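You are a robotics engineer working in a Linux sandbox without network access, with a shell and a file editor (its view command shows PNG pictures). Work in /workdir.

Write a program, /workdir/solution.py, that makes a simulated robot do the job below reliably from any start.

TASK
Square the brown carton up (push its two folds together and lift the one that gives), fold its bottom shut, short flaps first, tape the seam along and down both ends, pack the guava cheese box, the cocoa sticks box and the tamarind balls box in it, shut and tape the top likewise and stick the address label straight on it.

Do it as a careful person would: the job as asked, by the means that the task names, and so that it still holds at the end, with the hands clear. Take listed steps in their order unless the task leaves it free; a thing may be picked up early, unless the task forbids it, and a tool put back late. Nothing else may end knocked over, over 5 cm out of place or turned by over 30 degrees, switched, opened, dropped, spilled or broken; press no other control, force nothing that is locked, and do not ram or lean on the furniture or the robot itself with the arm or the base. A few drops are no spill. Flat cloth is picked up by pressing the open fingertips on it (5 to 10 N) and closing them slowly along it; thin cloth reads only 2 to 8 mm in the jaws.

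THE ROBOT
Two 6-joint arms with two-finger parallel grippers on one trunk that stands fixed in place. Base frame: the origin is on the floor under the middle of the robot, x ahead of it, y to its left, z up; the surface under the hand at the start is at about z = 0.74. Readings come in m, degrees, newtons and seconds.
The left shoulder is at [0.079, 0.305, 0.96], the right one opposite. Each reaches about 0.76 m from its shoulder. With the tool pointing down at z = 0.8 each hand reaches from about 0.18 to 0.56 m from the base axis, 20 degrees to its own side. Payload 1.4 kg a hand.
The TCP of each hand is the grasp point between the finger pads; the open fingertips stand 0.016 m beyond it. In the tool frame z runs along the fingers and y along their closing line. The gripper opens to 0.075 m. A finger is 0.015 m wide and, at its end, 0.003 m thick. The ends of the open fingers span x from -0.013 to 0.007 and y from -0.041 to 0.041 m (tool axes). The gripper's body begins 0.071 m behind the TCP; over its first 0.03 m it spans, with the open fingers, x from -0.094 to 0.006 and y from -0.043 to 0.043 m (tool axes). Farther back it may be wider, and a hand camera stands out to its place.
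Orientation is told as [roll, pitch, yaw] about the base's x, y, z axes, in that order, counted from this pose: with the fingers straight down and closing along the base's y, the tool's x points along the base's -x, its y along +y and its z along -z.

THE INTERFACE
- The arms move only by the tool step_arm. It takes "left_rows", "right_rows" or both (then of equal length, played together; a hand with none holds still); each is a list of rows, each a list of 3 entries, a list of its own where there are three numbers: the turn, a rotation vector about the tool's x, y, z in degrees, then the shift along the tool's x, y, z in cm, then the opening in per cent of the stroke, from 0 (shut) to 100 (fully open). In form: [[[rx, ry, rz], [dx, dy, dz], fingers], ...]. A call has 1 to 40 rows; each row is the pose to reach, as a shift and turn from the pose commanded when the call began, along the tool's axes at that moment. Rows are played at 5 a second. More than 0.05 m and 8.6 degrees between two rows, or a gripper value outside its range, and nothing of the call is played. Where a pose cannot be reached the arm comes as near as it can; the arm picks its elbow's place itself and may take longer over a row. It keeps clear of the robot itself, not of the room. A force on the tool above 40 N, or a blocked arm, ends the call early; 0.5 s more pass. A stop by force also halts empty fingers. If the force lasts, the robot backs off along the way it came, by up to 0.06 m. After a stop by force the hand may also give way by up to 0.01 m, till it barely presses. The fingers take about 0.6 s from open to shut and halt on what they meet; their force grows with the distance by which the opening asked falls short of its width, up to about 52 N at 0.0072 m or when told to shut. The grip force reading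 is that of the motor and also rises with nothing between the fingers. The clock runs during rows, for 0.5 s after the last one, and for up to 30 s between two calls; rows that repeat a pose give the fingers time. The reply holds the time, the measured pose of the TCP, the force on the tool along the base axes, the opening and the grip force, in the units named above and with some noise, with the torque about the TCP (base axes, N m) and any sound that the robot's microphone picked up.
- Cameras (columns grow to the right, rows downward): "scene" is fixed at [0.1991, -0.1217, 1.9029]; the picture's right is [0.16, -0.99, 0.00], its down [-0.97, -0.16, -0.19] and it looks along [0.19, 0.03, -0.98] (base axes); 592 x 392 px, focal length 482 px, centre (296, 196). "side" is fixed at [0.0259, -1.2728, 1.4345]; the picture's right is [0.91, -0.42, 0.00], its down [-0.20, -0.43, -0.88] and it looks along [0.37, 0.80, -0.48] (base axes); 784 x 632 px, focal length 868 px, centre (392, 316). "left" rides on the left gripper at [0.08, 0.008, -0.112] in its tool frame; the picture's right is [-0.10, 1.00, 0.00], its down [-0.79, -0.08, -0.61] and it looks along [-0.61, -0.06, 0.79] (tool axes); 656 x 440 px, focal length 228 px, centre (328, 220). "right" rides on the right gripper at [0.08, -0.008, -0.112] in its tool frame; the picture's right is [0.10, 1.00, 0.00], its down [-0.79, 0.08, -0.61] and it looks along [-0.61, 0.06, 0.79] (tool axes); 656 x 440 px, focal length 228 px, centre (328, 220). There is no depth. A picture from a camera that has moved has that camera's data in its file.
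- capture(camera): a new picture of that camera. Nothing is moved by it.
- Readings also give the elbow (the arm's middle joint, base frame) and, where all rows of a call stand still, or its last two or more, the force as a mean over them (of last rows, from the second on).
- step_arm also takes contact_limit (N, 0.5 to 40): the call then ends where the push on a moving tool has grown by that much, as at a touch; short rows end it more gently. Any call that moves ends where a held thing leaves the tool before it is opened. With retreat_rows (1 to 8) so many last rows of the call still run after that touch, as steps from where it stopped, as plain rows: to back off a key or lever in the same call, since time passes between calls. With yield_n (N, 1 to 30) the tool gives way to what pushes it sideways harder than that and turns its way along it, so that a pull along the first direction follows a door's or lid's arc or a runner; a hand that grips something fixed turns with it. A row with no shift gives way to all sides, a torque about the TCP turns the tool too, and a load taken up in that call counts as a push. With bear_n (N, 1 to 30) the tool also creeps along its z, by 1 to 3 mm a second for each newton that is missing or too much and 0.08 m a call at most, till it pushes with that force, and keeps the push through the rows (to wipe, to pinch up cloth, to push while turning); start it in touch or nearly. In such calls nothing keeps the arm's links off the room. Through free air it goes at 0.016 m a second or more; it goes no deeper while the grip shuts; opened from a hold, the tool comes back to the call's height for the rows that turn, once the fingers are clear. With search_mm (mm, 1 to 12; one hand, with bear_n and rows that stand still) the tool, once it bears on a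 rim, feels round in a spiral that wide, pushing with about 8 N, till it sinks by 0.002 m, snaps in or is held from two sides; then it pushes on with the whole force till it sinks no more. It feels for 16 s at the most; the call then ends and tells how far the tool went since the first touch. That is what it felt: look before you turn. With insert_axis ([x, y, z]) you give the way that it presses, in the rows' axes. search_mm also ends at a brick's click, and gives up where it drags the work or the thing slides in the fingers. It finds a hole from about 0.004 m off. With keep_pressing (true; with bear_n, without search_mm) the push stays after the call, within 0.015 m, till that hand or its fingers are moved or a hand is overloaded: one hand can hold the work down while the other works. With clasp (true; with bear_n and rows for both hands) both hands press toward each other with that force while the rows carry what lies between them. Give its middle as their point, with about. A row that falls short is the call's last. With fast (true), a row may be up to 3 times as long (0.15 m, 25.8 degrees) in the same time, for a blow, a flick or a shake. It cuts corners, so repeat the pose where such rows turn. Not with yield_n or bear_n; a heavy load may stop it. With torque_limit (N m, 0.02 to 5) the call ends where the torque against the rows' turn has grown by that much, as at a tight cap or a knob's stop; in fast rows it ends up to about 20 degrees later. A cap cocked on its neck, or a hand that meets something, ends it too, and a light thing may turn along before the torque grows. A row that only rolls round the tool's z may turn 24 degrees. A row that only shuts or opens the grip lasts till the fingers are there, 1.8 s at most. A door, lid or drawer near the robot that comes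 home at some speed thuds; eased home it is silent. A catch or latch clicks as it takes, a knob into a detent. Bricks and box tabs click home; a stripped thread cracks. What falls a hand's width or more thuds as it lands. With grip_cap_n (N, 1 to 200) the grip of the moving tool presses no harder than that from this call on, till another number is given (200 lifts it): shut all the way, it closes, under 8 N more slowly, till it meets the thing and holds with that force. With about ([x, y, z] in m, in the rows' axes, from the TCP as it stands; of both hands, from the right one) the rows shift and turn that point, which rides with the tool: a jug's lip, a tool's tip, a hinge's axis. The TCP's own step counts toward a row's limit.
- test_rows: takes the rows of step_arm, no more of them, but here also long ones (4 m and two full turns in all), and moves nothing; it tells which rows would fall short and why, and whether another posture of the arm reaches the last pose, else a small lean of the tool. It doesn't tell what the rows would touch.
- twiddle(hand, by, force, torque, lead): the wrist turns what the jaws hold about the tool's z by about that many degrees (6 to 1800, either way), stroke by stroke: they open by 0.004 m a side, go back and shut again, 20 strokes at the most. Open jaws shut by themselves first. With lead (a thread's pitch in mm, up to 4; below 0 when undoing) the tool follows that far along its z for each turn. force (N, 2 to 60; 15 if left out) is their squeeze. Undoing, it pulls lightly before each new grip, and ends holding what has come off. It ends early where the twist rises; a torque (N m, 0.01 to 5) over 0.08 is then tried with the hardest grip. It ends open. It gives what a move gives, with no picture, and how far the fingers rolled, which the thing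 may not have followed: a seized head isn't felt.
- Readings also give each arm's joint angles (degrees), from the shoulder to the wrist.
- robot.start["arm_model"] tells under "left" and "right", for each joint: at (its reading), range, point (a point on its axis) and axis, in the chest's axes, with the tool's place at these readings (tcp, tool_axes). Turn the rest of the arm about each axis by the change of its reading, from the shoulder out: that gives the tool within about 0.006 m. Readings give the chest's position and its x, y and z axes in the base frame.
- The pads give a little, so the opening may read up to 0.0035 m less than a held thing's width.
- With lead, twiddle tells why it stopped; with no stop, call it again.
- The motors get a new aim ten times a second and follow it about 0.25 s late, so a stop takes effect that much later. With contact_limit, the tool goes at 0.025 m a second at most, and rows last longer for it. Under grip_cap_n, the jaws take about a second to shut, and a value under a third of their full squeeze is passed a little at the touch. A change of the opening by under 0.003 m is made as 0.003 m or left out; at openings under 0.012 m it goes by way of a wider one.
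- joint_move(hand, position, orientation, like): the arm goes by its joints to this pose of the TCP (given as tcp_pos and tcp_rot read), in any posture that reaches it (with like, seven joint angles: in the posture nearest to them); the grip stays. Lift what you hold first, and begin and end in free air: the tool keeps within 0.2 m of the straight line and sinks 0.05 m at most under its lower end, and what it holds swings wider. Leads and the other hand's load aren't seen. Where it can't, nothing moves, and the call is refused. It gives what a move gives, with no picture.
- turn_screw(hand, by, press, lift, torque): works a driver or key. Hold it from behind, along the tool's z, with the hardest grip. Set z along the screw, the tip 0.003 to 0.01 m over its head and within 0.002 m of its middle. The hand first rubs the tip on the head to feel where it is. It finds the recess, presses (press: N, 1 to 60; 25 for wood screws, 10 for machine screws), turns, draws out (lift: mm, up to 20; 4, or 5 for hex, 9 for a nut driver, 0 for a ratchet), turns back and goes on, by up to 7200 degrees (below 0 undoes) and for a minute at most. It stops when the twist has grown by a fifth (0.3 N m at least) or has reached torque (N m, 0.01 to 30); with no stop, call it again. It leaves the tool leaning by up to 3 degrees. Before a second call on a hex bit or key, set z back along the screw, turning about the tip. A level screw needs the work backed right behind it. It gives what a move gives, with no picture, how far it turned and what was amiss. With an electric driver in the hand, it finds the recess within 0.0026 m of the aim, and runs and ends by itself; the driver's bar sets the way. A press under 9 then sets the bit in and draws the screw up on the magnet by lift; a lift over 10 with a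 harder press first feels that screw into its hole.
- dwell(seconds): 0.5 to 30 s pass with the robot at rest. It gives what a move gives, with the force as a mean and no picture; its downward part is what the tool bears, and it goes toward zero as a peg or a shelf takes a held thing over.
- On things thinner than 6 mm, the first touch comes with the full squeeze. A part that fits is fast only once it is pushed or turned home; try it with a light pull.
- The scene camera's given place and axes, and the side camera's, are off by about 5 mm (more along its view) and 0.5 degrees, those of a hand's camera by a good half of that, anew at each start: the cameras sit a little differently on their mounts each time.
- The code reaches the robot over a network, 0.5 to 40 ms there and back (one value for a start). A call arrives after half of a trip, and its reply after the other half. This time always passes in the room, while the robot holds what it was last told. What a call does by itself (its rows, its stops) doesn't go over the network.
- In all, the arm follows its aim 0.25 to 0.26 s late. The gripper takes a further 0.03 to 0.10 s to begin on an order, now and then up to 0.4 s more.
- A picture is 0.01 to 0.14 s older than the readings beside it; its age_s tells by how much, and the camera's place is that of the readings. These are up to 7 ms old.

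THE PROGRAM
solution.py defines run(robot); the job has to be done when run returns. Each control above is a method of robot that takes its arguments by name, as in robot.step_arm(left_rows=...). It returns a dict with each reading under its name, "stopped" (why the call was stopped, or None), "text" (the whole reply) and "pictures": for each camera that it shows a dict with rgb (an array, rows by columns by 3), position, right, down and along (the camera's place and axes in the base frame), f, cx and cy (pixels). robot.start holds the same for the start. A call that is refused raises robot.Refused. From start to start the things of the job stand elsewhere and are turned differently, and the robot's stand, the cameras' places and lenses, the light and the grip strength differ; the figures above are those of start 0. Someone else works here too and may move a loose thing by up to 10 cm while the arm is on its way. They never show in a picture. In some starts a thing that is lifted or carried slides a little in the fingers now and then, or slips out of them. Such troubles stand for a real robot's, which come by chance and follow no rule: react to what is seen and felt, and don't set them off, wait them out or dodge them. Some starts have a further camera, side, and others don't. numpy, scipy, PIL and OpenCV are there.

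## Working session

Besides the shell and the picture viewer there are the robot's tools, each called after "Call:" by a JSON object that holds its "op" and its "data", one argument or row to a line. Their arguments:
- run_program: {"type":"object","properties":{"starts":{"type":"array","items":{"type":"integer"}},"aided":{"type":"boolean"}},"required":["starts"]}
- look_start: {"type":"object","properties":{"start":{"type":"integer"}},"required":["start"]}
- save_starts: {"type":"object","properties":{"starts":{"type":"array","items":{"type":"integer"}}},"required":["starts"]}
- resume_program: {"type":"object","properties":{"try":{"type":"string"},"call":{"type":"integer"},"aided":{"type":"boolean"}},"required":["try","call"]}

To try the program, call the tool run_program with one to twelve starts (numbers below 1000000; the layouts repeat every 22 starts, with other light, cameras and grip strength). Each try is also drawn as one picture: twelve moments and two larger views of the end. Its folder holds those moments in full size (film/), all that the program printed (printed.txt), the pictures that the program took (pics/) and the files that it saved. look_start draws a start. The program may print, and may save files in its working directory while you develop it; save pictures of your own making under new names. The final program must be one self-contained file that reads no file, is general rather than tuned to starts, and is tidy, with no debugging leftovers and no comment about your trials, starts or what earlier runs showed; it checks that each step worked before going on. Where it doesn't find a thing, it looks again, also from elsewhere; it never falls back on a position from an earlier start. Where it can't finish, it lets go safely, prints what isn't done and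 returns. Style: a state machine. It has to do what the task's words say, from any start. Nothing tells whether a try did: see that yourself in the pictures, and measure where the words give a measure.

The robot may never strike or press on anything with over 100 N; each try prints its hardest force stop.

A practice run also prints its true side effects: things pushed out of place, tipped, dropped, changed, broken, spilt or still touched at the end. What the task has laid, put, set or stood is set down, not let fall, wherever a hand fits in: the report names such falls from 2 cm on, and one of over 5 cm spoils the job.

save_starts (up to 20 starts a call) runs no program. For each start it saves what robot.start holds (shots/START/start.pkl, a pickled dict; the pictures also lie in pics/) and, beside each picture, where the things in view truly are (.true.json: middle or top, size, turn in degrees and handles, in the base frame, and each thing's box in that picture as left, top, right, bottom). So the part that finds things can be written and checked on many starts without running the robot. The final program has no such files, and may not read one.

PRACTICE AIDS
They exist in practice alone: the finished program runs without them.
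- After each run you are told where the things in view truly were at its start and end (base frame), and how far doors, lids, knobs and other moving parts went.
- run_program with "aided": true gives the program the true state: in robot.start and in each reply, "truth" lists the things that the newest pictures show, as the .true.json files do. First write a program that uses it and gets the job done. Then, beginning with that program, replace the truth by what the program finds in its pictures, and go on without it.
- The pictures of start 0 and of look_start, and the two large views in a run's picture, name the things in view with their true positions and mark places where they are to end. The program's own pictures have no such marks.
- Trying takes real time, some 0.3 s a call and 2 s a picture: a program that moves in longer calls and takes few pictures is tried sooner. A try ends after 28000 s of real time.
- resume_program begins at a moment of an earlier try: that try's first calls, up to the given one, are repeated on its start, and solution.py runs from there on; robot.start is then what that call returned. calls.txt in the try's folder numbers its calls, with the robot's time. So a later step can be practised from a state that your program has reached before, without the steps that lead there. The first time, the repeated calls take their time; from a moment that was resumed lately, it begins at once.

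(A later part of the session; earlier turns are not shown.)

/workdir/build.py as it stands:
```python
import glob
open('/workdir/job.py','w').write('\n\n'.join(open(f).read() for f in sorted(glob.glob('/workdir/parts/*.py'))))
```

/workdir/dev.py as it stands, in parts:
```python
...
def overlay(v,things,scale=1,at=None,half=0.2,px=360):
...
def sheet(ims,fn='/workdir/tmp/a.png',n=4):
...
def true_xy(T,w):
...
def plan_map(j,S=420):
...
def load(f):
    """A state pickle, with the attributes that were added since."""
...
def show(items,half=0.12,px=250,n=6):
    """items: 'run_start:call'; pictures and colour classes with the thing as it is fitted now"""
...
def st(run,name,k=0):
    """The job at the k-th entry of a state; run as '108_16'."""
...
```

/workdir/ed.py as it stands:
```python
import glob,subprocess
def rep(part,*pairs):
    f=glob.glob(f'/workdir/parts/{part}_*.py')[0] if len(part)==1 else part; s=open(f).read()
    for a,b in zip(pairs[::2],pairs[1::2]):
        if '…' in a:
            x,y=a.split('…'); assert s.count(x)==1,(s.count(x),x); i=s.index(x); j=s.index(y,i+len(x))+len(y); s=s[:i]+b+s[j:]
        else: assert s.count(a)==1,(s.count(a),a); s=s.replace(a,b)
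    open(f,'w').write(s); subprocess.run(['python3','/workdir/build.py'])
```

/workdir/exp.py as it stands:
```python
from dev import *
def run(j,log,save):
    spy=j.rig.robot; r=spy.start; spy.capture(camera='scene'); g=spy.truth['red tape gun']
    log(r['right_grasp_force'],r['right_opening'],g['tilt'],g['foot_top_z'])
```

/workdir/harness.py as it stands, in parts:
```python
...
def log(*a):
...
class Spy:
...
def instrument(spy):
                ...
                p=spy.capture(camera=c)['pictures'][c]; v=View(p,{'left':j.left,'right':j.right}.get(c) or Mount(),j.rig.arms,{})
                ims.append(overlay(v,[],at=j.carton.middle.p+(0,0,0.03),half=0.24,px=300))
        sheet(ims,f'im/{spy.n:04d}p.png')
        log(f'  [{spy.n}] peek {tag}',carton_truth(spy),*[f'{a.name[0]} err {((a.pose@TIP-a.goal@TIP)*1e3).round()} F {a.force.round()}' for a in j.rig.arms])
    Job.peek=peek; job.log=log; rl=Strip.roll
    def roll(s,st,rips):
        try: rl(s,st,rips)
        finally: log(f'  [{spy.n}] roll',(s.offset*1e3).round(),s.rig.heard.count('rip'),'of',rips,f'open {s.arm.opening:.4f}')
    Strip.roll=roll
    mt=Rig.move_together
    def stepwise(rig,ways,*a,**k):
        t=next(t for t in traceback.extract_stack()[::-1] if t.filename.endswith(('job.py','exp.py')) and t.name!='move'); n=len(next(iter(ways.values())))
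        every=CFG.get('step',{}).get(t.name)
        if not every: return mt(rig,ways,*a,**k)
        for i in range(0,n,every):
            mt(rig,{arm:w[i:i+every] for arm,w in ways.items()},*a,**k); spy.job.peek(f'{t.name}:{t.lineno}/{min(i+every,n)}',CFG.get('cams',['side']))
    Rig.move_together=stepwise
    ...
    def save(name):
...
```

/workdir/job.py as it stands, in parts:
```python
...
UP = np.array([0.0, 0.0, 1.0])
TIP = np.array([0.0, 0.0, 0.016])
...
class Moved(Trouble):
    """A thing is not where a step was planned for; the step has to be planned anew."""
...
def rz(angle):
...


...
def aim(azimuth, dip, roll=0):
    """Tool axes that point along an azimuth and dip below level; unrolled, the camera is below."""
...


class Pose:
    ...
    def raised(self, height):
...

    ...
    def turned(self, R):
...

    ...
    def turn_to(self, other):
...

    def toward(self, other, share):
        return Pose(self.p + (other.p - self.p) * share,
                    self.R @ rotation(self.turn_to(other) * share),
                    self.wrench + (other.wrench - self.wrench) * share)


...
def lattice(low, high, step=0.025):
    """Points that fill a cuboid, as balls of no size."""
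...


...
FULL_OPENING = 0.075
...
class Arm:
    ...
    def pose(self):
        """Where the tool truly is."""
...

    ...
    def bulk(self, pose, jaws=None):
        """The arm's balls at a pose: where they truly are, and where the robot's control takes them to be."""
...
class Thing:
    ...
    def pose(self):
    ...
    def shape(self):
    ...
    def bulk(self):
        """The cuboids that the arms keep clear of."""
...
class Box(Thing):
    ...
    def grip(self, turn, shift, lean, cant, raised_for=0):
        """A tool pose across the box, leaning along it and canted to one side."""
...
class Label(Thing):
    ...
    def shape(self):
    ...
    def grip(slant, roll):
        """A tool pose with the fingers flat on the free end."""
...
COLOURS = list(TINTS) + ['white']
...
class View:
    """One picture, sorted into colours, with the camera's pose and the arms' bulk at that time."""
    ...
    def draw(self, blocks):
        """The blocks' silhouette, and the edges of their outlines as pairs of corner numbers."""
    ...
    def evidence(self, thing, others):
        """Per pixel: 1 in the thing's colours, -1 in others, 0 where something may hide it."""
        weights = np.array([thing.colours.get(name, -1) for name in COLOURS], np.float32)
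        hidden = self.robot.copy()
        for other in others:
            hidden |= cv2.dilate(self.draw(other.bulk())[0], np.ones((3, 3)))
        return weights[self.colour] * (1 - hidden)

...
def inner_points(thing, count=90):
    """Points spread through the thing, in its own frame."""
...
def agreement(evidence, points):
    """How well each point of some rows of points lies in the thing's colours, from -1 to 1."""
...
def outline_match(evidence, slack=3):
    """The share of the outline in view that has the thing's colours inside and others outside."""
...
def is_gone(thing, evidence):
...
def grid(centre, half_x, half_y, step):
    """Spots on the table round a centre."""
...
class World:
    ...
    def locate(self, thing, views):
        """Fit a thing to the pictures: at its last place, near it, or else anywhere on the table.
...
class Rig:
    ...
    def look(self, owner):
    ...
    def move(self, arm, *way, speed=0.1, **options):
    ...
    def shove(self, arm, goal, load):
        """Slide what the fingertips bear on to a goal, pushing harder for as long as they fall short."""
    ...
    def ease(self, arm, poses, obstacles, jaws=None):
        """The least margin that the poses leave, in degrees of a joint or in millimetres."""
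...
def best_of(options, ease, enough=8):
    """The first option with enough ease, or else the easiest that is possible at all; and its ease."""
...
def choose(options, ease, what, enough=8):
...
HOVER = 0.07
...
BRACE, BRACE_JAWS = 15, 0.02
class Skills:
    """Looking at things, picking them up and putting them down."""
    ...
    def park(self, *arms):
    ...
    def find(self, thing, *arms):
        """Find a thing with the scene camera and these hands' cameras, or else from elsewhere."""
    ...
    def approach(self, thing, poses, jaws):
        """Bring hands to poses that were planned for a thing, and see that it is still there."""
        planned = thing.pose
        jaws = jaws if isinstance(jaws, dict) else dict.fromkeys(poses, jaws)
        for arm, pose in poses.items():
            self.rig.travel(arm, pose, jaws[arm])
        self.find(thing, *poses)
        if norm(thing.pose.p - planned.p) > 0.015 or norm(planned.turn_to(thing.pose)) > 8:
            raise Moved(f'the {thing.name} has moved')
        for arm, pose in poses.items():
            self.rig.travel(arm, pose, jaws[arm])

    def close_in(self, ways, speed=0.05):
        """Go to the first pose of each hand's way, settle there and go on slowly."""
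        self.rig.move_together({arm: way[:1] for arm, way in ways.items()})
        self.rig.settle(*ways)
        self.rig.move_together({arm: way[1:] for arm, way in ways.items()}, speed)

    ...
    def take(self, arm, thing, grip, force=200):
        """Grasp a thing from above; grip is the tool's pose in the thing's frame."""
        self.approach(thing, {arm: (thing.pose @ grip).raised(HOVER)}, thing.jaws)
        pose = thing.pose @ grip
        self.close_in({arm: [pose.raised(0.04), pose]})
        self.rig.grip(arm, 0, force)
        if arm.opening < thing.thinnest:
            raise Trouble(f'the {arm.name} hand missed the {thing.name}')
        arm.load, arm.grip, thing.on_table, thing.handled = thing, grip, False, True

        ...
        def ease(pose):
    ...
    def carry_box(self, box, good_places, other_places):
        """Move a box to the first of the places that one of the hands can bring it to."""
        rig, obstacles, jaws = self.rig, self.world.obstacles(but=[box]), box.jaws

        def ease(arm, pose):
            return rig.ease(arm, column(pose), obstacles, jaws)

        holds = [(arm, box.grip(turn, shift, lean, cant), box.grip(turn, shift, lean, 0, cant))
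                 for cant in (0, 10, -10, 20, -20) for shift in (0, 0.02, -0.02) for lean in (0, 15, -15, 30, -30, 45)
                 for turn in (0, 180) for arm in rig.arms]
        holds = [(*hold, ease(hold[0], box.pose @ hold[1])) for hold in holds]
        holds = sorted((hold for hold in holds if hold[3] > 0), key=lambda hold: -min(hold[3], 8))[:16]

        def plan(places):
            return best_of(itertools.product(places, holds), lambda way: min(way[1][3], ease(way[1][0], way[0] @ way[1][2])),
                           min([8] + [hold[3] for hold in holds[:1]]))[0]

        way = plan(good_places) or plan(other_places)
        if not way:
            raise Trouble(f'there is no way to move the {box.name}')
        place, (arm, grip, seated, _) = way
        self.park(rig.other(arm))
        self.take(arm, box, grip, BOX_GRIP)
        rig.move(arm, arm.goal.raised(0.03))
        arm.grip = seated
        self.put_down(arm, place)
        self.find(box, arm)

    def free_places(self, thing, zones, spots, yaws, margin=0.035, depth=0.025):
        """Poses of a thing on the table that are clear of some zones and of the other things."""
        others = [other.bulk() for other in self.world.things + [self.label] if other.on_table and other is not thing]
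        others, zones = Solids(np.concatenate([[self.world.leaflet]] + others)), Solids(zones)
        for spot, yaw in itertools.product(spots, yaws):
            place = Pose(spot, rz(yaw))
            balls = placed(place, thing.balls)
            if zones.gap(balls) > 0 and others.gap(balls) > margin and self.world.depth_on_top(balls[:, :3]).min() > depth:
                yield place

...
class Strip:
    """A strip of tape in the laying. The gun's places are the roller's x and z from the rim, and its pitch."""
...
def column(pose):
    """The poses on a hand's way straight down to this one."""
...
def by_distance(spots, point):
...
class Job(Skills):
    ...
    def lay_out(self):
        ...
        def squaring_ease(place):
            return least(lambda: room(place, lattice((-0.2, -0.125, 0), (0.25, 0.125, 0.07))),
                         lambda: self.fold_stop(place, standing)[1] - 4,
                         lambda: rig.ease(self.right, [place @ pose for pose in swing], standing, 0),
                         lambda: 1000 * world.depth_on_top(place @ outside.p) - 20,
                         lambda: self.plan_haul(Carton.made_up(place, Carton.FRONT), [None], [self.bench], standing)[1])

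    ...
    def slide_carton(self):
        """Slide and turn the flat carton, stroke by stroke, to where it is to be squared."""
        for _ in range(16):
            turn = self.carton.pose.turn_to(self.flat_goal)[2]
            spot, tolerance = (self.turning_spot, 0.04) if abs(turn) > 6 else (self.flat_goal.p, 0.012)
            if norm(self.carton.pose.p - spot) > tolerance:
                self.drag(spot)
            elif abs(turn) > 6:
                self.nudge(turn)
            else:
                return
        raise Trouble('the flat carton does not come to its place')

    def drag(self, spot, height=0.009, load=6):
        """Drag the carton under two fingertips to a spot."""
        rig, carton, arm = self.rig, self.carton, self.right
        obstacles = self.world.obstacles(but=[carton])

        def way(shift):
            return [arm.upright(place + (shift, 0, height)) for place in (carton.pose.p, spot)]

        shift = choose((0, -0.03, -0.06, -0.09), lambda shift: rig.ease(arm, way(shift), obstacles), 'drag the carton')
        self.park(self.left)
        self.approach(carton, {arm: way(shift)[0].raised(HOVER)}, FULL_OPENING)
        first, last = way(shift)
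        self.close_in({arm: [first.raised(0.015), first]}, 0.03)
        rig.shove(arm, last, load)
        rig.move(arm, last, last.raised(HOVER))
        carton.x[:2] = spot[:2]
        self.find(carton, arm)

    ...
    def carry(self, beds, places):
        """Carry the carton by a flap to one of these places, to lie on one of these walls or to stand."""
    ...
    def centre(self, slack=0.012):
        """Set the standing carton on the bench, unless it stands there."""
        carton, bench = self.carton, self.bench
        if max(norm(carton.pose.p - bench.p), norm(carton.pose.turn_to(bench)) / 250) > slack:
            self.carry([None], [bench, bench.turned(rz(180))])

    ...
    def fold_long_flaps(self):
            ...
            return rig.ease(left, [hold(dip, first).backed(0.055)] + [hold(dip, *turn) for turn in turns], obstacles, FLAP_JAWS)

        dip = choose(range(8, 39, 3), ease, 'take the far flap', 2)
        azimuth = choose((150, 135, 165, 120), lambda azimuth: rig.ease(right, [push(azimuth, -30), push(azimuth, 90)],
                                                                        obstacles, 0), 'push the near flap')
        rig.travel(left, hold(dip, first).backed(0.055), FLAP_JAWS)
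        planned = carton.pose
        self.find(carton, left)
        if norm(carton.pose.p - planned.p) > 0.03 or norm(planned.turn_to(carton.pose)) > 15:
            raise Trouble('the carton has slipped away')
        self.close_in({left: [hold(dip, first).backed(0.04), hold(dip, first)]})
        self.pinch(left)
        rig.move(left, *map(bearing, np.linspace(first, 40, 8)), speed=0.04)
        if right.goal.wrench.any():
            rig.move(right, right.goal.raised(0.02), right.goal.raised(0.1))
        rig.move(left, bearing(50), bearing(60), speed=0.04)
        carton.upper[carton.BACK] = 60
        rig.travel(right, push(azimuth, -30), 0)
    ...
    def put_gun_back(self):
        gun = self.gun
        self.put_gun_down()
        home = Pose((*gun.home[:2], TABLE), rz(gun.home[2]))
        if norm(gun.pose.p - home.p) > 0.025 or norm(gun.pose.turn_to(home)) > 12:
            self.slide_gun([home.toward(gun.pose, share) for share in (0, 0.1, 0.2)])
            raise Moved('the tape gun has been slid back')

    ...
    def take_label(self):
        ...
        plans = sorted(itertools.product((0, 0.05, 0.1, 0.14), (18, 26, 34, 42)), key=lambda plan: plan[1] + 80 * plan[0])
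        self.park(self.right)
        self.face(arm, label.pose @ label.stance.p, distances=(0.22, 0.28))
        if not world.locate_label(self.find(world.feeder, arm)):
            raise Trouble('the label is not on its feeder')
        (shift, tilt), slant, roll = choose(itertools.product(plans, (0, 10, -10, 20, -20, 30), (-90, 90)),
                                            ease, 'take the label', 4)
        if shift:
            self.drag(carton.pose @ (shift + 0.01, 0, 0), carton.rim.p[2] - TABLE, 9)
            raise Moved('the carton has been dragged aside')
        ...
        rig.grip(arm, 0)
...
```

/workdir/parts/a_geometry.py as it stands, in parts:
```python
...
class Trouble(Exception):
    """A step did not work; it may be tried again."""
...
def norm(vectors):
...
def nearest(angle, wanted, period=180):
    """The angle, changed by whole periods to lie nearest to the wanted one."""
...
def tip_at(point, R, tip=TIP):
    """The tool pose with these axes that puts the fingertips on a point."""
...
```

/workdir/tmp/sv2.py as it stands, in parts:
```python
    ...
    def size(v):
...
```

Call:
{"op": "resume_program", "data": {
  "try": "108_start17",
  "call": 233,
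  "aided": true
}}

```text
start 17: the program ran to its end; ended at 537 s after 107 calls; force stops 0; side effects: none; picture: runs/117_start17/film.png
truly, at the start (base frame, m): brown carton middle [0.389, -0.111, 0.742], turned -64.0 degrees; guava cheese box middle [0.254, 0.234, 0.756], turned -88.0 degrees; brown carton inside top [0.349, -0.131, 0.813], turned -64.0 degrees; cocoa sticks box middle [0.453, 0.109, 0.758], turned -4.0 degrees; tamarind balls box middle [0.217, 0.085, 0.759], turned 129.0 degrees; address label middle [0.396, 0.215, 0.815], turned -75.0 degrees; brown carton front bottom flap middle [0.311, -0.149, 0.742], turned to 0.0 degrees (shut 90.0, open 0.0); brown carton left bottom flap middle [0.3, -0.116, 0.748], turned to 0.0 degrees (shut 90.0, open 0.0); brown carton left wall middle [0.374, -0.08, 0.748], turned to 2.0 degrees (shut 90.0, open 0.0); brown carton back bottom flap middle [0.372, -0.275, 0.751], turned to 0.0 degrees (shut 90.0, open 0.0); brown carton back wall middle [0.45, -0.237, 0.751], turned to 178.0 degrees (shut 90.0, open 0.0); brown carton right bottom flap middle [0.391, -0.305, 0.744], turned to -0.0 degrees (shut 90.0, open 0.0); brown carton front top flap middle [0.467, -0.074, 0.742], turned to 0.0 degrees (shut 90.0, open 0.0); brown carton right wall middle [0.465, -0.269, 0.744], turned to 2.0 degrees (shut 90.0, open 0.0); brown carton left top flap middle [0.448, -0.044, 0.748], turned to 0.0 degrees (shut 90.0, open 0.0); brown carton back top flap middle [0.528, -0.2, 0.751], turned to 0.0 degrees (shut 90.0, open 0.0)
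truly, at the end (base frame, m): brown carton middle [0.352, -0.119, 0.861], turned -83.0 degrees; guava cheese box middle [0.254, 0.234, 0.756], turned -88.0 degrees; brown carton inside top [0.423, -0.11, 0.906], turned -83.0 degrees; cocoa sticks box middle [0.322, 0.342, 0.758], turned -29.0 degrees; tamarind balls box middle [0.217, 0.085, 0.759], turned 129.0 degrees; address label middle [0.396, 0.215, 0.815], turned -75.0 degrees; red tape gun middle [0.305, -0.509, 0.769], turned 17.0 degrees; brown carton right wall middle [0.437, -0.217, 0.861], turned to 89.2 degrees (shut 90.0, open 0.0); brown carton right top flap middle [0.436, -0.217, 0.779], turned to -0.0 degrees (shut 90.0, open 0.0); brown carton right bottom flap middle [0.433, -0.182, 0.908], turned to 90.0 degrees (shut 90.0, open 0.0); brown carton front top flap middle [0.352, -0.119, 0.775], turned to -0.9 degrees (shut 90.0, open 0.0); brown carton front bottom flap middle [0.388, -0.115, 0.912], turned to 90.3 degrees (shut 90.0, open 0.0)
truly, parts that move: brown carton front bottom flap turns from 90 (shut) to 0 (open) degrees: 0 at the start, 0 to 90.4 on the way, 90.3 at the end; brown carton left bottom flap turns from 90 (shut) to 0 (open) degrees: 0 at the start, 0 to 90 on the way, 90 at the end; brown carton left wall turns from 90 (shut) to 0 (open) degrees: 2 at the start, 2 to 89.2 on the way, 89.2 at the end; brown carton back bottom flap turns from 90 (shut) to 0 (open) degrees: 0 at the start, 0 to 90.3 on the way, 90.2 at the end; brown carton back wall turns from 90 (shut) to 0 (open) degrees: 178 at the start, 90.8 to 178 on the way, 90.8 at the end; brown carton right bottom flap turns from 90 (shut) to 0 (open) degrees: -0 at the start, -0 to 90 on the way, 90 at the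 end; brown carton front top flap turns from 90 (shut) to 0 (open) degrees: 0 at the start, -1.6 to 1.6 on the way, -0.9 at the end; brown carton right wall turns from 90 (shut) to 0 (open) degrees: 2 at the start, 2 to 89.2 on the way, 89.2 at the end
```

```bash
cd /workdir; cat runs/117_start17/log.txt | cut -c1-200; cat > _t.py <<'E'
from dev import *
last=None
for f in sorted(glob.glob('runs/108_start14/im/*.pkl')):
    w,th,views,tr=pickle.load(open(f,'rb')); c=tr['address label']['centre']
    if c!=last: print(f[-8:],c)
    last=c; prev=f
E
python3 _t.py
```

```text
[233] t=395 tape the bottom
  [237] tape   0.85 [ 0.304 -0.512] 16.5 | [ 0.305 -0.51  17.   ]
  [248] brown  0.87 [ 0.425 -0.115] -83.6 | mid [ 0.422 -0.111  0.861] yaw -83.0 wall 88.6 botLFRB 88 51 87 43 top 0 nan -0 nan
  [265] roll [-0.  0.  0.] 3 of 3 open 0.0220
  [286] roll [-0.  0.  0.] 6 of 6 open 0.0220
  [312] roll [-0.  0. -0.] 6 of 6 open 0.0220
  [327] roll [-0.  1. -0.] 3 of 3 open 0.0220
   [332]  heard: snap
[332] t=523 put the tape gun down
  [340] tape   0.83 [ 0.306 -0.511] 16.2 | [ 0.305 -0.509 17.   ]
[340] t=537 end, real 217 cpu 11
0005.pkl [0.539, -0.002, 0.815]
0268.pkl [0.628, 0.134, 0.74]
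```

```bash
cd /workdir; sed -n 28,40p runs/108_start14/log.txt | cut -c1-170; sed -n 236,268p runs/108_start14/calls.txt | tr '\n' ';' | sed 's/ s step_arm//g'; cat > _t.py <<'E'
from dev import *
j=st('108_14','square'); j2=st('108_14','stand it on its top')
print(j.squaring_place.p,j.squaring_place.yaw,j.bench.p,j.label.x,j.world.feeder.x)
w,th,views,tr=pickle.load(open('runs/108_start14/im/0268.pkl','rb'))
a=plan_map(j2); b=overlay(views[0],[j.label],at=(0.45,-0.05,0.76),half=0.3,px=a.shape[0])
Image.fromarray(np.hstack([a,b])).save('tmp/a.png')
E
python3 _t.py
```

```text
[179] t=274 square the carton up
  [187] brown  0.97 [ 0.348 -0.295] -109.6 | mid [ 0.343 -0.296  0.746] yaw -109.0 wall 2.0 botLFRB 0 0 0 0 top 0 0 -0 0
  [208] brown  0.98 [ 0.352 -0.285] -109.6 | mid [ 0.346 -0.287  0.746] yaw -110.0 wall 2.0 botLFRB 0 0 0 0 top 0 0 nan 0
      shape 0.98 [ 0.352 -0.285] -109 2 -1 -1 3 0 -1 2 3 -1
  [215] brown  0.95 [ 0.351 -0.287] -110.0 | mid [ 0.346 -0.287  0.746] yaw -110.0 wall 2.0 botLFRB 0 0 0 0 top 0 0 nan 0
  [236] brown  0.98 [ 0.355 -0.28 ] -109.7 | mid [ 0.35  -0.282  0.746] yaw -110.0 wall 2.0 botLFRB 0 0 0 0 top 0 0 nan 0
      shape 0.98 [ 0.356 -0.28 ] -110 2 2 2 3 0 1 1 3 -0
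  [243] brown  0.97 [ 0.356 -0.281] -110.1 | mid [ 0.35  -0.282  0.746] yaw -110.0 wall 2.0 botLFRB 0 0 0 0 top 0 0 nan 0
  [268] brown  0.81 [ 0.38  -0.217] -110.6 | mid [ 0.374 -0.219  0.814] yaw -110.0 wall 91.8 botLFRB 0 0 0 0 top 0 nan -0 0
      shape 0.88 [ 0.38  -0.217] -111 92 -1 2 2 -1 0 1 1 0
[268] t=427 stand it on its top
  [274] brown  0.93 [ 0.379 -0.218] -110.3 | mid [ 0.374 -0.219  0.814] yaw -110.0 wall 91.8 botLFRB 0 0 0 0 top 0 0 nan 0
  [288] brown  0.82 [ 0.407 -0.181] -90.3 | mid [ 0.404 -0.18   0.862] yaw -89.0 wall 89.9 botLFRB 0 0 0 -0 top 0 1 nan 0
236 360.9 s capture;237 363.2;238 365.5;239 367.4;240 369.7;241 369.7 s capture;242 369.8 s capture;243 369.8 s capture;244 371.2;245 372.1;246 373.8;247 374.9;248 375.9;249 377.6;250 379.5;251 381.8;252 386.1;253 390.9;254 392.6;255 395.7;256 399.4;257 403.9;258 412.4 s dwell;259 417.2;260 422.1;261 424.1;262 426.8;263 426.8 s capture;264 426.8 s capture;265 426.9 s capture;266 427.0 s capture;267 427.0 s capture;268 427.1 s capture;108_14 square 179: 108_14 stand it on its top 268: [ 0.375 -0.23   0.74 ] -109.0 [ 0.405 -0.18   0.74 ] [ 0.544 -0.001 36.345] [ 0.578  0.025 37.544]
```

View /workdir/tmp/a.png

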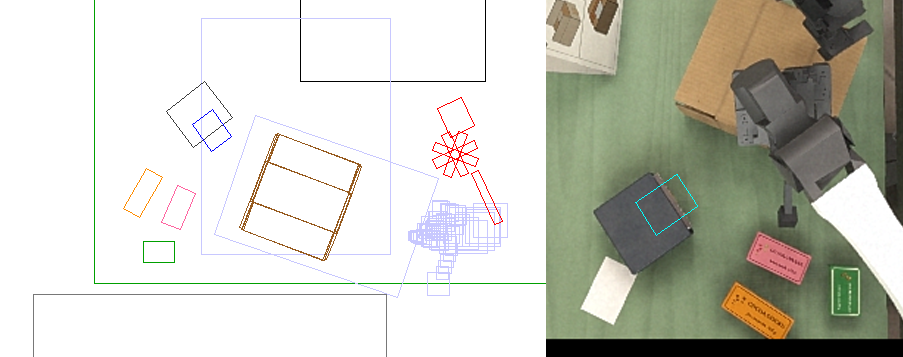

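```bash
cd /workdir; sed -n 66,81p runs/108_start14/log.txt | cut -c1-110; echo; sed -n 3,24p runs/108_start11/log.txt | cut -c1-130; echo; grep -n -B3 -A6 "missed" runs/108_start18/log.txt | cut -c1-110;  echo; grep -n "cocoa" runs/108_start16/log.txt | cut -c1-110
```

```text
[479] t=788 pack the first box
  [485] guava  0.90 [0.357 0.073] -23.1 | [  0.352   0.073 157.   ]
  [493] brown  0.90 [ 0.409 -0.175] -89.1 | mid [ 0.403 -0.179  0.792] yaw 91.0 wall 89.1 botLFRB 90 90 nan 90
[499] t=820 pack the second box
  [504] tamar  0.45 [0.249 0.12 ] -90.3 | [ 0.245  0.12  90.   ]
   TROUBLE: the right hand missed the tamarind balls box ['pack:2121', 'take:1290']
  [512] peek trouble mid [ 0.403 -0.179  0.792] yaw 91.0 wall nan botLFRB 90 90 90 90 top nan -1 10 1 l err [-
While trying to pack the second box: the right hand missed the tamarind balls box.
[516] t=845 pack the second box
  [521] cocoa  0.90 [0.39 0.16] -30.4 | [  0.384   0.158 150.   ]
  [534] cocoa  0.90 [0.331 0.081] -29.8 | [  0.325   0.079 150.   ]
   again: the cocoa sticks box has been brought within reach
[534] t=866 pack the second box
  [541] cocoa  0.91 [0.33  0.082] -30.0 | [  0.325   0.079 150.   ]
  [549] brown  0.88 [ 0.409 -0.176] -89.0 | mid [ 0.403 -0.179  0.792] yaw 91.0 wall 89.1 botLFRB 90 90 90 90 
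[555] t=900 pack the third box

[47] t=83 lay out the work
[47] t=83 make room
  [53] guava  0.89 [0.294 0.053] 57.8 | [ 0.288  0.057 58.   ]
  [66] guava  0.86 [0.354 0.1  ] -0.1 | [0.344 0.104 0.   ]
  [70] cocoa  0.87 [ 0.371 -0.05 ] -0.1 | [ 0.369 -0.049  0.   ]
  [83] cocoa  0.64 [0.332 0.198] -30.1 | [  0.325   0.201 -30.   ]
  [87] tamar  0.62 [0.478 0.005] -87.1 | [  0.476   0.006 -87.   ]
   [92] stopped in row 3 (left hand): the held thing left the tool; the commanded pose is now the measured one
   TROUBLE: stopped in row 3 (left hand): the held thing left the tool; the commanded pose is now the measured one ['make_room:168
  [96] peek trouble mid [ 0.419 -0.27   0.746] yaw -76.0 wall 2.0 botLFRB 0 0 nan 0 top 0 0 -0 0 l err [0. 0. 0.] F [-8.  7.  1.] 
While trying to make room: stopped in row 3 (left hand): the held thing left the tool; the commanded pose is now the measured one.
[105] t=184 make room
  [110] tamar  0.40 [ 0.466 -0.005] -88.7 | [  0.463   0.007 -89.   ]
   again: the tamarind balls box has moved
[110] t=191 make room
  [114] tamar LOST 0.22 [ 0.466 -0.005] -88.7 | [  0.463   0.007 -89.   ]
  [123] tamar  0.66 [0.466 0.004] -89.8 | [  0.463   0.007 -89.   ]
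  [138] tamar LOST 0.26 [0.47 0.12] -90.0 | [  0.462   0.122 -89.   ]
  [147] tamar  0.65 [0.468 0.119] -89.5 | [  0.462   0.122 -89.   ]
  [151] tape   0.67 [ 0.403 -0.529] 9.5 | [ 0.406 -0.531  8.   ]
  [161] tape   0.56 [ 0.407 -0.61 ] 23.9 | [ 0.409 -0.609 24.   ]
   again: the tape gun has been slid aside

3-[47] t=77 lay out the work
4-[47] t=77 make room
5-  [53] tamar  0.70 [ 0.32  -0.019] 57.1 | [ 0.324 -0.023 56.   ]
6:   TROUBLE: the left hand missed the tamarind balls box ['make_room:1688', 'keep_clear:1698', 'set_aside:209
7-  [61] peek trouble mid [ 0.416 -0.297  0.746] yaw -47.0 wall 2.0 botLFRB 0 0 -0 0 top 0 0 nan 0 l err [-0. 
8:While trying to make room: the left hand missed the tamarind balls box.
9-[65] t=134 make room
10-  [70] guava  0.89 [0.377 0.101] -30.3 | [  0.383   0.095 -31.   ]
11-  [83] guava  0.82 [0.349 0.12 ] -1.0 | [ 0.353  0.115 -1.   ]
12-  [87] tamar  0.75 [ 0.407 -0.003] 56.0 | [ 0.413 -0.006 55.   ]
13-  [100] tamar  0.69 [0.25 0.2 ] -90.1 | [  0.257   0.195 -91.   ]
14-  [104] cocoa  0.88 [ 0.457 -0.082] 2.6 | [ 0.463 -0.086  2.   ]

7:  [70] cocoa  0.63 [0.504 0.006] 34.2 | [ 0.549  0.016 34.   ]
8:   again: the cocoa sticks box has moved
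10:  [74] cocoa  0.84 [0.562 0.015] 34.7 | [ 0.549  0.016 34.   ]
11:   again: the cocoa sticks box has moved
13:  [78] cocoa  0.89 [0.556 0.017] 34.0 | [ 0.549  0.016 34.   ]
14:  [91] cocoa  0.91 [0.353 0.237] -0.4 | [0.347 0.237 0.   ]
```

```bash
cd /workdir; cat > _t.py <<'E'
from dev import *
show(['108_14:504','108_11:87','108_11:114','108_11:138','108_18:53','108_16:70'],half=0.09,px=190,n=8)
E
python3 _t.py
```

```text
108_14:504 tamarind balls box True [  0.249   0.12  -90.286] [np.float64(0.0), np.float64(0.45)]
108_11:87 tamarind balls box True [  0.478   0.005 -87.058] [np.float64(0.0), np.float64(0.62)]
108_11:114 tamarind balls box False [  0.466  -0.005 -88.684] [np.float64(0.0), np.float64(0.22)]
108_11:138 tamarind balls box False [  0.47   0.12 -90.  ] [np.float64(0.0), np.float64(0.26)]
108_18:53 tamarind balls box True [ 0.32  -0.019 57.054] [np.float64(0.0), np.float64(0.7)]
108_16:70 cocoa sticks box True [ 0.504  0.006 34.166] [np.float64(0.0), np.float64(0.63)]
```

View /workdir/tmp/a.png

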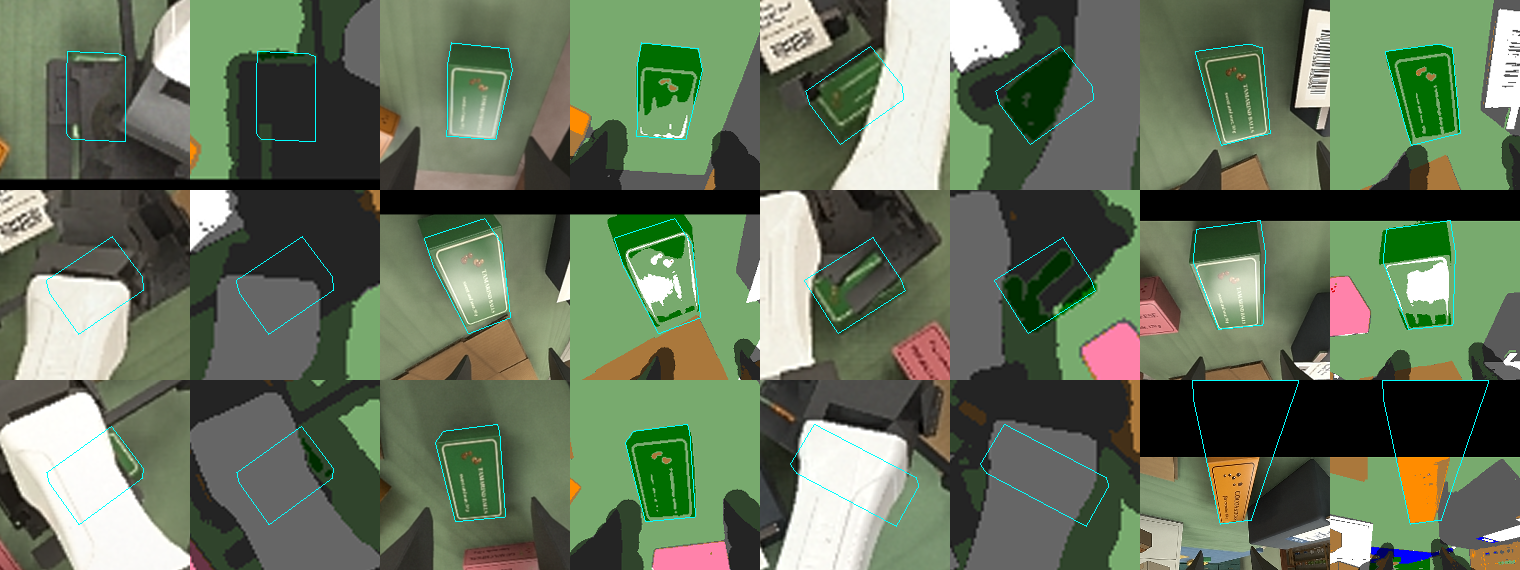

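```bash
cd /workdir; nproc; cat > _t.py <<'E'
from dev import *
from multiprocessing import Pool
cv2.setNumThreads(1)
def setup(k,white,least):
    def evidence(self, thing, others):
        weights = np.array([white if name=='white' else thing.colours.get(name, -1) for name in COLOURS], np.float32)
        hidden = self.robot.copy()
        for other in others: hidden |= cv2.dilate(self.draw(other.bulk())[0], np.ones((3, 3)))
        return cv2.morphologyEx(weights[self.colour],cv2.MORPH_CLOSE,np.ones((k,k))) * (1 - hidden)
    View.evidence=evidence
    def is_there(thing, evidence):
        votes = agreement(evidence, thing.pose @ inner_points(thing)[None])
        return (votes > 0.2).mean() > max(least, 1.2 * (votes < -0.2).mean())
    job.is_there=is_there
V=[(1,0,.25),(5,0,.25),(5,0.45,.25),(5,0.45,.12),(7,0.45,.12)]
def f(fn):
    out=[]
    for v in V:
        try: w,t,views,T=pickle.load(open(fn,'rb'))
        except Exception: return
        if t not in w.boxes or len(views)>3 or not t.on_table: return
        tr=true_xy(T,w).get(t)
        for th in w.things: vars(th).setdefault('handled',False); th.home=None
        setup(*v); ok=w.locate(t,views)
        out.append((ok,outline_match(w.evidence(t,views)),norm(t.x[:2]-tr[:2])*1e3,abs(nearest(t.x[2]-tr[2],0,180))))
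    return fn,t.name[:5],np.array(out)
fs=[f for f in sorted(glob.glob('runs/*/im/*.pkl')) if int(f[5:8])>=95]
R=[r for r in Pool(4).map(f,fs) if r]
A=np.array([r[2] for r in R]); print(len(A))
for i,v in enumerate(V): a=A[:,i]; print(v,'lost',(a[:,0]==0).sum(),'match',np.percentile(a[:,1],[2,10,50]),'err',np.percentile(a[:,2],[50,90,100]),'yaw',np.percentile(a[:,3],[50,90,100]))
for fn,n,a in R:
    if (a[:,0]==0).any() or a[:,2].max()>14: print(fn[5:],n,a[:,0].astype(int),a[:,2].round())
E
time OMP_NUM_THREADS=1 python3 _t.py
```

```text
2
179
(1, 0, 0.25) lost 3 match [0.428 0.6   0.867] err [ 6.372 10.689 45.913] yaw [0.287 0.838 3.084]
(5, 0, 0.25) lost 2 match [0.539 0.693 0.878] err [ 6.269 10.62  45.913] yaw [0.289 0.807 2.37 ]
(5, 0.45, 0.25) lost 0 match [0.585 0.723 0.882] err [ 6.128 10.572 43.592] yaw [0.289 0.814 2.37 ]
(5, 0.45, 0.12) lost 0 match [0.585 0.723 0.882] err [ 6.128 10.572 43.592] yaw [0.289 0.814 2.37 ]
(7, 0.45, 0.12) lost 0 match [0.617 0.706 0.879] err [ 6.128 10.572 43.708] yaw [0.274 0.821 2.37 ]
096_start8/im/0362.pkl tamar [1 1 1 1 1] [14. 15. 15. 15. 15.]
096_start8/im/0441.pkl cocoa [1 1 1 1 1] [14. 14. 14. 14. 14.]
108_start11/im/0114.pkl tamar [0 0 1 1 1] [12. 12.  4.  4.  4.]
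108_start11/im/0138.pkl tamar [0 0 1 1 1] [8. 8. 5. 5. 5.]
108_start16/im/0070.pkl cocoa [1 1 1 1 1] [46. 46. 44. 44. 44.]
108_start19/im/0538.pkl tamar [0 1 1 1 1] [3. 3. 3. 3. 3.]
real	2m44.600s
user	4m29.589s
sys	0m42.467s
```

```bash
cd /workdir; cp job.py tmp/job_old.py; cat > _t.py <<'E'
from ed import rep
rep('d','''        """Per pixel: 1 in the thing's colours, -1 in others, 0 where something may hide it."""
''','''        """Per pixel: 1 in the thing's colours, -1 in others, 0 where something may hide it.

        Thin print on it is passed over, and white amid its colours counts half, as a gleam.
        """
''','''        hidden = self.robot.copy()
''','''        shown = cv2.morphologyEx(weights[self.colour], cv2.MORPH_CLOSE, np.ones((5, 5)))
        shown += np.float32((shown == 0) & (cv2.blur(np.float32(shown == 1), (61, 61)) > 0.05)) / 2
        hidden = self.robot.copy()
''','return weights[self.colour] * (1 - hidden)','return shown * (1 - hidden)')
rep('h','lattice((-0.2, -0.125, 0), (0.25, 0.125, 0.07))','lattice((-0.235, -0.125, 0), (0.25, 0.125, 0.07))')
rep('g','''        planned = thing.pose
        jaws = jaws if''','''        planned = thing.pose
        jaws = jaws if''','''        if norm(thing.pose.p - planned.p) > 0.015 or norm(planned.turn_to(thing.pose)) > 8:
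''','''        if not thing.pose.is_near(planned, 0.015, 8):
''','''        self.close_in({arm: [pose.raised(0.04), pose]})
        self.rig.grip(arm, 0, force)
''','''        self.rig.move(arm, pose.raised(0.04))
        self.keep_eye_on(thing, arm)
        self.close_in({arm: [pose.raised(0.04), pose]})
        self.keep_eye_on(thing, arm)
        self.rig.grip(arm, 0, force)
''','''    def close_in(self''','''    def keep_eye_on(self, thing, arm):
        """See that a thing still lies where the hand is going for it, or else rise from there."""
        seen, view = copy.deepcopy(thing), self.rig.look(arm)
        evidence = {(seen, view): self.world.evidence(thing, [view])[thing, view]}
        fit({seen: thing.x}, evidence, (30, 20, 12, 8, 5, 3))
        if is_gone(thing, evidence) or not seen.pose.is_near(thing.pose, 0.012, 10):
            self.rig.move(arm, arm.goal.raised(0.04))
            raise Moved(f'the {thing.name} has moved')

    def close_in(self''')
rep('h','''        if norm(carton.pose.p - planned.p) > 0.03 or norm(planned.turn_to(carton.pose)) > 15:
''','''        if not carton.pose.is_near(planned, 0.03, 15):
''','''        if norm(gun.pose.p - home.p) > 0.025 or norm(gun.pose.turn_to(home)) > 12:
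''','''        if not gun.pose.is_near(home, 0.025, 12):
''','''        carton, bench = self.carton, self.bench
        if max(norm(carton.pose.p - bench.p), norm(carton.pose.turn_to(bench)) / 250) > slack:
            self.carry([None], [bench, bench.turned(rz(180))])''','''        if not self.carton.pose.is_near(self.bench, slack, 250 * slack):
            self.carry([None], [self.bench, self.bench.turned(rz(180))])''')
rep('a','''    def toward(''','''    def is_near(self, other, distance, angle):
        return norm(other.p - self.p) <= distance and norm(self.turn_to(other)) <= angle

    def toward(''')
rep('./harness.py','''    Strip.roll=roll
''','''    Strip.roll=roll; ke=Skills.keep_eye_on; ft=job.fit
    def keep_eye_on(j,thing,arm):
        def fit(priors,ev,*a):
            ft(priors,ev,*a); (s,v),=ev; d=norm(s.x[:2]-thing.x[:2])*1e3; g=(agreement(ev,thing.pose@inner_points(thing)[None])<-0.2).mean()
            if d>5 or g>0.2 or abs(s.x[2]-thing.x[2])>4: log(f'  [{spy.n}] eye {thing.name[:5]} {d:.0f} mm {s.x[2]-thing.x[2]:.0f} deg gone {g:.2f}'); sheet([overlay(v,[s])],f'im/{spy.n:04d}e.png')
        job.fit=fit
        try: ke(j,thing,arm)
        finally: job.fit=ft
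    Skills.keep_eye_on=keep_eye_on
''',"f'open {s.arm.opening:.4f}'","f'seat {(s.seat.x-s.seat.first)[0]*1e3:.0f} {s.seat.x[3]:.1f}'")
E
python3 _t.py; cat > _t.py <<'E'
from dev import *
from multiprocessing import Pool
cv2.setNumThreads(1)
new=View.evidence
def old(self, thing, others):
    weights = np.array([thing.colours.get(name, -1) for name in COLOURS], np.float32)
    hidden = self.robot.copy()
    for other in others: hidden |= cv2.dilate(self.draw(other.bulk())[0], np.ones((3, 3)))
    return weights[self.colour] * (1 - hidden)
def f(fn):
    out=[]
    for v in (old,new):
        try: w,t,views,T=pickle.load(open(fn,'rb'))
        except Exception: return
        if len(views)>3: return
        for th in w.things: vars(th).setdefault('handled',False); th.home=None
        View.evidence=v; ok=w.locate(t,views)
        out.append((ok,outline_match(w.evidence(t,views)),*t.x[:3]))
    return fn,t.name[:5],np.array(out)
fs=[f for f in sorted(glob.glob('runs/108*/im/*.pkl'))]
R=[r for r in Pool(2).map(f,fs) if r]
for n in sorted({r[1] for r in R}):
    A=np.array([r[2] for r in R if r[1]==n]); print(n,len(A),'lost',(A[:,:,0]==0).sum(0),'match',np.percentile(A[:,:,1],[5,50],axis=0).T.ravel(),'shift',np.percentile(norm(A[:,0,2:4]-A[:,1,2:4])*1e3,[50,95,100]))
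for fn,n,a in R:
    if a[0,0]!=a[1,0] or norm(a[0,2:4]-a[1,2:4])>0.003: print(fn[5:],n,a.ravel())
E
time OMP_NUM_THREADS=1 python3 _t.py
```

```text
brown 231 lost [0 0] match [0.704 0.913 0.701 0.907] shift [0.026 0.183 2.022]
cocoa 30 lost [0 0] match [0.714 0.897 0.787 0.894] shift [0.01 0.45 0.85]
guava 18 lost [0 0] match [0.857 0.898 0.872 0.902] shift [0.002 0.211 0.216]
label 6 lost [0 0] match [0.643 0.708 0.638 0.702] shift [0.083 0.16  0.176]
tamar 35 lost [3 1] match [0.353 0.677 0.538 0.767] shift [0.046 1.909 9.914]
tape  49 lost [6 6] match [0.037 0.612 0.037 0.583] shift [0.021 0.163 0.815]
108_start11/im/0110.pkl tamar [  1.      0.402   0.466  -0.005 -88.684   1.      0.762   0.466   0.005 -89.274]
108_start11/im/0138.pkl tamar [  0.      0.262   0.47    0.12  -90.      1.      0.664   0.467   0.12  -89.623]
108_start19/im/0538.pkl tamar [  0.      0.392   0.249   0.142 -89.798   1.      0.538   0.25    0.141 -89.961]
real	4m2.966s
user	6m36.268s
sys	0m50.409s
```

```bash
cd /workdir; cat > _t.py <<'E'
from dev import *
j=st('108_14','pack the third box',1); box=j.world.boxes[2]; rig=j.rig; print(box.x)
obstacles=j.world.obstacles(but=j.world.things+[j.label])
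def holds(box):
    return ((arm, box.grip(turn, shift, lean, cant)) for cant in (0, 10, -10, 20, -20) for shift in (0, 0.02, -0.02) for lean in (0, 15, -15, 30, -30, 45) for turn in (0, 180) for arm in rig.arms)
for x in (0.19,0.21,0.23,0.25,0.55,0.6,0.65):
    row=[]
    for y in np.arange(-0.15,0.46,0.05):
        n=0
        for yaw in range(0,180,30):
            box.x[:]=x,y,yaw; n+=best_of(holds(box),lambda h:rig.ease(h[0],column(box.pose@h[1]),obstacles,box.jaws),0.1)[1]>0
        top=box.pose.p+0.038*UP
        d=best_of(((a,tip_at(top,aim(az,dip,roll))) for a in rig.arms for dip in (90,105,120,135,70,50) for az in range(-120,121,30) for roll in (0,90,-90)),lambda h:rig.ease(h[0],[h[1],h[1].raised(0.02)],obstacles,0),3)[1]
        row.append(f'{n}{"d" if d>2 else "-"}')
    print(x,*row)
E
time python3 _t.py
```

```text
108_14 pack the third box 562: [  0.213   0.171 -89.213]
0.19 3d 3d 3d 3d 3d 3d 3d 3d 3d 3d 3d 4d 6d
0.21 5d 5d 5d 5d 5d 5d 5d 5d 5d 5d 5d 5d 6d
0.23 6d 6d 6d 6d 6d 6d 6d 6d 6d 6d 6d 6d 6d
0.25 6d 6d 6d 6d 6d 6d 6d 6d 6d 6d 6d 6d 6d
0.55 6d 6d 6d 6d 6d 6d 6d 6d 6d 6d 6d 6d 6d
0.6 6d 6d 6d 6d 6d 6d 6d 6d 6d 6d 6d 6d 6d
0.65 6d 5d 6d 5d 6d 5d 6d 6d 6d 6d 6d 6d 6d
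real	0m6.468s
user	0m6.263s
sys	0m0.096s
```

```bash
cd /workdir; cat > _t.py <<'E'
from ed import rep
rep('g','''            raise Trouble(f'there is no way to move the {box.name}')
''','''            self.drag_box(box)
            raise Moved(f'the {box.name} has been dragged into the open')
''','''    def free_places(''','''    def drag(self, thing, arm, way, jaws, load):
        """Drag a thing under the fingertips; way gives their first and last pose for the thing as it lies."""
        rig = self.rig
        self.park(rig.other(arm))
        self.approach(thing, {arm: way()[0].raised(HOVER)}, jaws)
        first, last = way()
        self.close_in({arm: [first.raised(0.015), first]}, 0.03)
        rig.shove(arm, last, load)
        rig.move(arm, last, last.raised(HOVER))
        thing.x[:2] += (last @ TIP - first @ TIP)[:2]
        self.find(thing, arm)

    def drag_box(self, box):
        """Drag a box that no hand can take to a free place nearby."""
        rig, obstacles = self.rig, self.world.obstacles(but=[box])
        spots = by_distance(grid(box.x, 0.08, 0.08, 0.02), box.pose.p)[1:]
        places = itertools.islice(self.free_places(box, [self.world.leaflet], spots, box.x[2:], depth=0.075), 6)

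        def way(place, dip, roll, azimuth, arm):
            return [tip_at(pose.p + box.size[2] * UP, aim(azimuth, dip, roll)) for pose in (box.pose, place)]

        option = choose(itertools.product(places, (90, 105, 120, 70), (0, 90, -90), range(-120, 121, 30), rig.arms),
                        lambda option: rig.ease(option[-1], sum(map(column, way(*option)), []), obstacles, BRACE_JAWS),
                        f'move the {box.name}')
        self.drag(box, option[-1], lambda: way(*option), BRACE_JAWS, 9)

    def free_places(''')
rep('h','''    def drag(self, spot, height=0.009, load=6):''','''    def drag_carton(self, spot, height=0.009, load=6):''','''        self.park(self.left)
        self.approach(carton, {arm: way(shift)[0]…self.find(carton, arm)
''','''        self.drag(carton, arm, lambda: way(shift), FULL_OPENING, load)
''','self.drag(spot)','self.drag_carton(spot)','self.drag(carton.pose @','self.drag_carton(carton.pose @')
E
python3 _t.py; ./R 108_start14 555; cat D; grep -n "def \|class " dry.py
```

```text
/workdir/runs/108_start14/st/555.pkl
#!/bin/bash
# D [stop] : dry run of all layouts (env LAY)
for n in ${LAY:-$(seq -w 0 21)}; do echo $n; done | OMP_NUM_THREADS=1 OPENBLAS_NUM_THREADS=1 xargs -P2 -I{} python3 -c "import dry; dry.go('syn/{}.pkl','lay out the work','$1' or None,False)" 2>&1 | sort | tr -d "'" | cut -c1-${W:-260}
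4:def fake(j):
6:    def play(s,paths,**o):
10:        def note(k,v,lim):
31:    def cho(*a):
37:        def wrap(n=n,f=getattr(Job,n)): setattr(Job,n,lambda s,*a:(j.notes.append({'carry_box':'b','drag':'D'*(len(a)>1),'pack':'p'}.get(n,n)),f(s,*a))[1])
40:    def sg1(s,*a):
43:    def c1(o,e,what,*a):
49:def go(f,first=None,stop=None,verbose=True):
```

Call:
{"op": "resume_program", "data": {
  "try": "108_start14",
  "call": 555,
  "aided": true
}}

```text
start 14: the program ran to its end; ended at 1000 s after 96 calls; force stops 0; side effects: none; picture: runs/118_start14/film.png
truly, at the start (base frame, m): brown carton middle [0.297, -0.304, 0.742], turned 4.0 degrees; guava cheese box middle [0.352, 0.073, 0.756], turned 157.0 degrees; brown carton inside top [0.3, -0.349, 0.813], turned 4.0 degrees; cocoa sticks box middle [0.397, -0.093, 0.758], turned 106.0 degrees; tamarind balls box middle [0.266, -0.063, 0.759], turned -131.0 degrees; address label middle [0.539, -0.002, 0.815], turned -53.0 degrees; brown carton left bottom flap middle [0.267, -0.389, 0.748], turned to 0.0 degrees (shut 90.0, open 0.0); brown carton front bottom flap middle [0.303, -0.39, 0.742], turned to 0.0 degrees (shut 90.0, open 0.0); brown carton left wall middle [0.262, -0.307, 0.748], turned to 2.0 degrees (shut 90.0, open 0.0); brown carton back bottom flap middle [0.442, -0.381, 0.751], turned to 0.0 degrees (shut 90.0, open 0.0); brown carton left top flap middle [0.256, -0.224, 0.748], turned to 0.0 degrees (shut 90.0, open 0.0); brown carton back wall middle [0.436, -0.295, 0.751], turned to 178.0 degrees (shut 90.0, open 0.0); brown carton front top flap middle [0.291, -0.218, 0.742], turned to 0.0 degrees (shut 90.0, open 0.0); brown carton right bottom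 flap middle [0.477, -0.375, 0.744], turned to -0.0 degrees (shut 90.0, open 0.0); brown carton back top flap middle [0.43, -0.209, 0.751], turned to 0.0 degrees (shut 90.0, open 0.0); red tape gun middle [0.425, -0.589, 0.769], turned 24.0 degrees
truly, at the end (base frame, m): brown carton middle [0.331, -0.178, 0.792], turned 91.0 degrees; guava cheese box middle [0.392, -0.233, 0.763], turned 178.0 degrees; brown carton inside top [0.403, -0.177, 0.748], turned 91.0 degrees; cocoa sticks box middle [0.4, -0.116, 0.765], turned -175.0 degrees; tamarind balls box middle [0.269, 0.168, 0.759], turned 89.0 degrees; address label middle [0.628, 0.134, 0.74], turned -23.0 degrees; brown carton left top flap middle [0.404, -0.283, 0.875], turned to 0.9 degrees (shut 90.0, open 0.0); red tape gun middle [0.446, -0.611, 0.769], turned 24.0 degrees
truly, parts that move: brown carton left bottom flap turns from 90 (shut) to 0 (open) degrees: 0 at the start, 0 to 96.6 on the way, 89.8 at the end; brown carton front bottom flap turns from 90 (shut) to 0 (open) degrees: 0 at the start, 0 to 90.4 on the way, 90.2 at the end; brown carton left wall turns from 90 (shut) to 0 (open) degrees: 2 at the start, 2 to 135 on the way, 89.1 at the end; brown carton back bottom flap turns from 90 (shut) to 0 (open) degrees: 0 at the start, -1.5 to 90.3 on the way, 90.2 at the end; brown carton left top flap turns from 90 (shut) to 0 (open) degrees: 0 at the start, 0 to 0.9 on the way, 0.9 at the end; brown carton back wall turns from 90 (shut) to 0 (open) degrees: 178 at the start, 45 to 178 on the way, 90.9 at the end; brown carton front top flap turns from 90 (shut) to 0 (open) degrees: 0 at the start, -2.5 to 6.9 on the way, -1.4 at the end; brown carton right bottom flap turns from 90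 (shut) to 0 (open) degrees: -0 at the start, -0 to 100.2 on the way, 89.8 at the end
```

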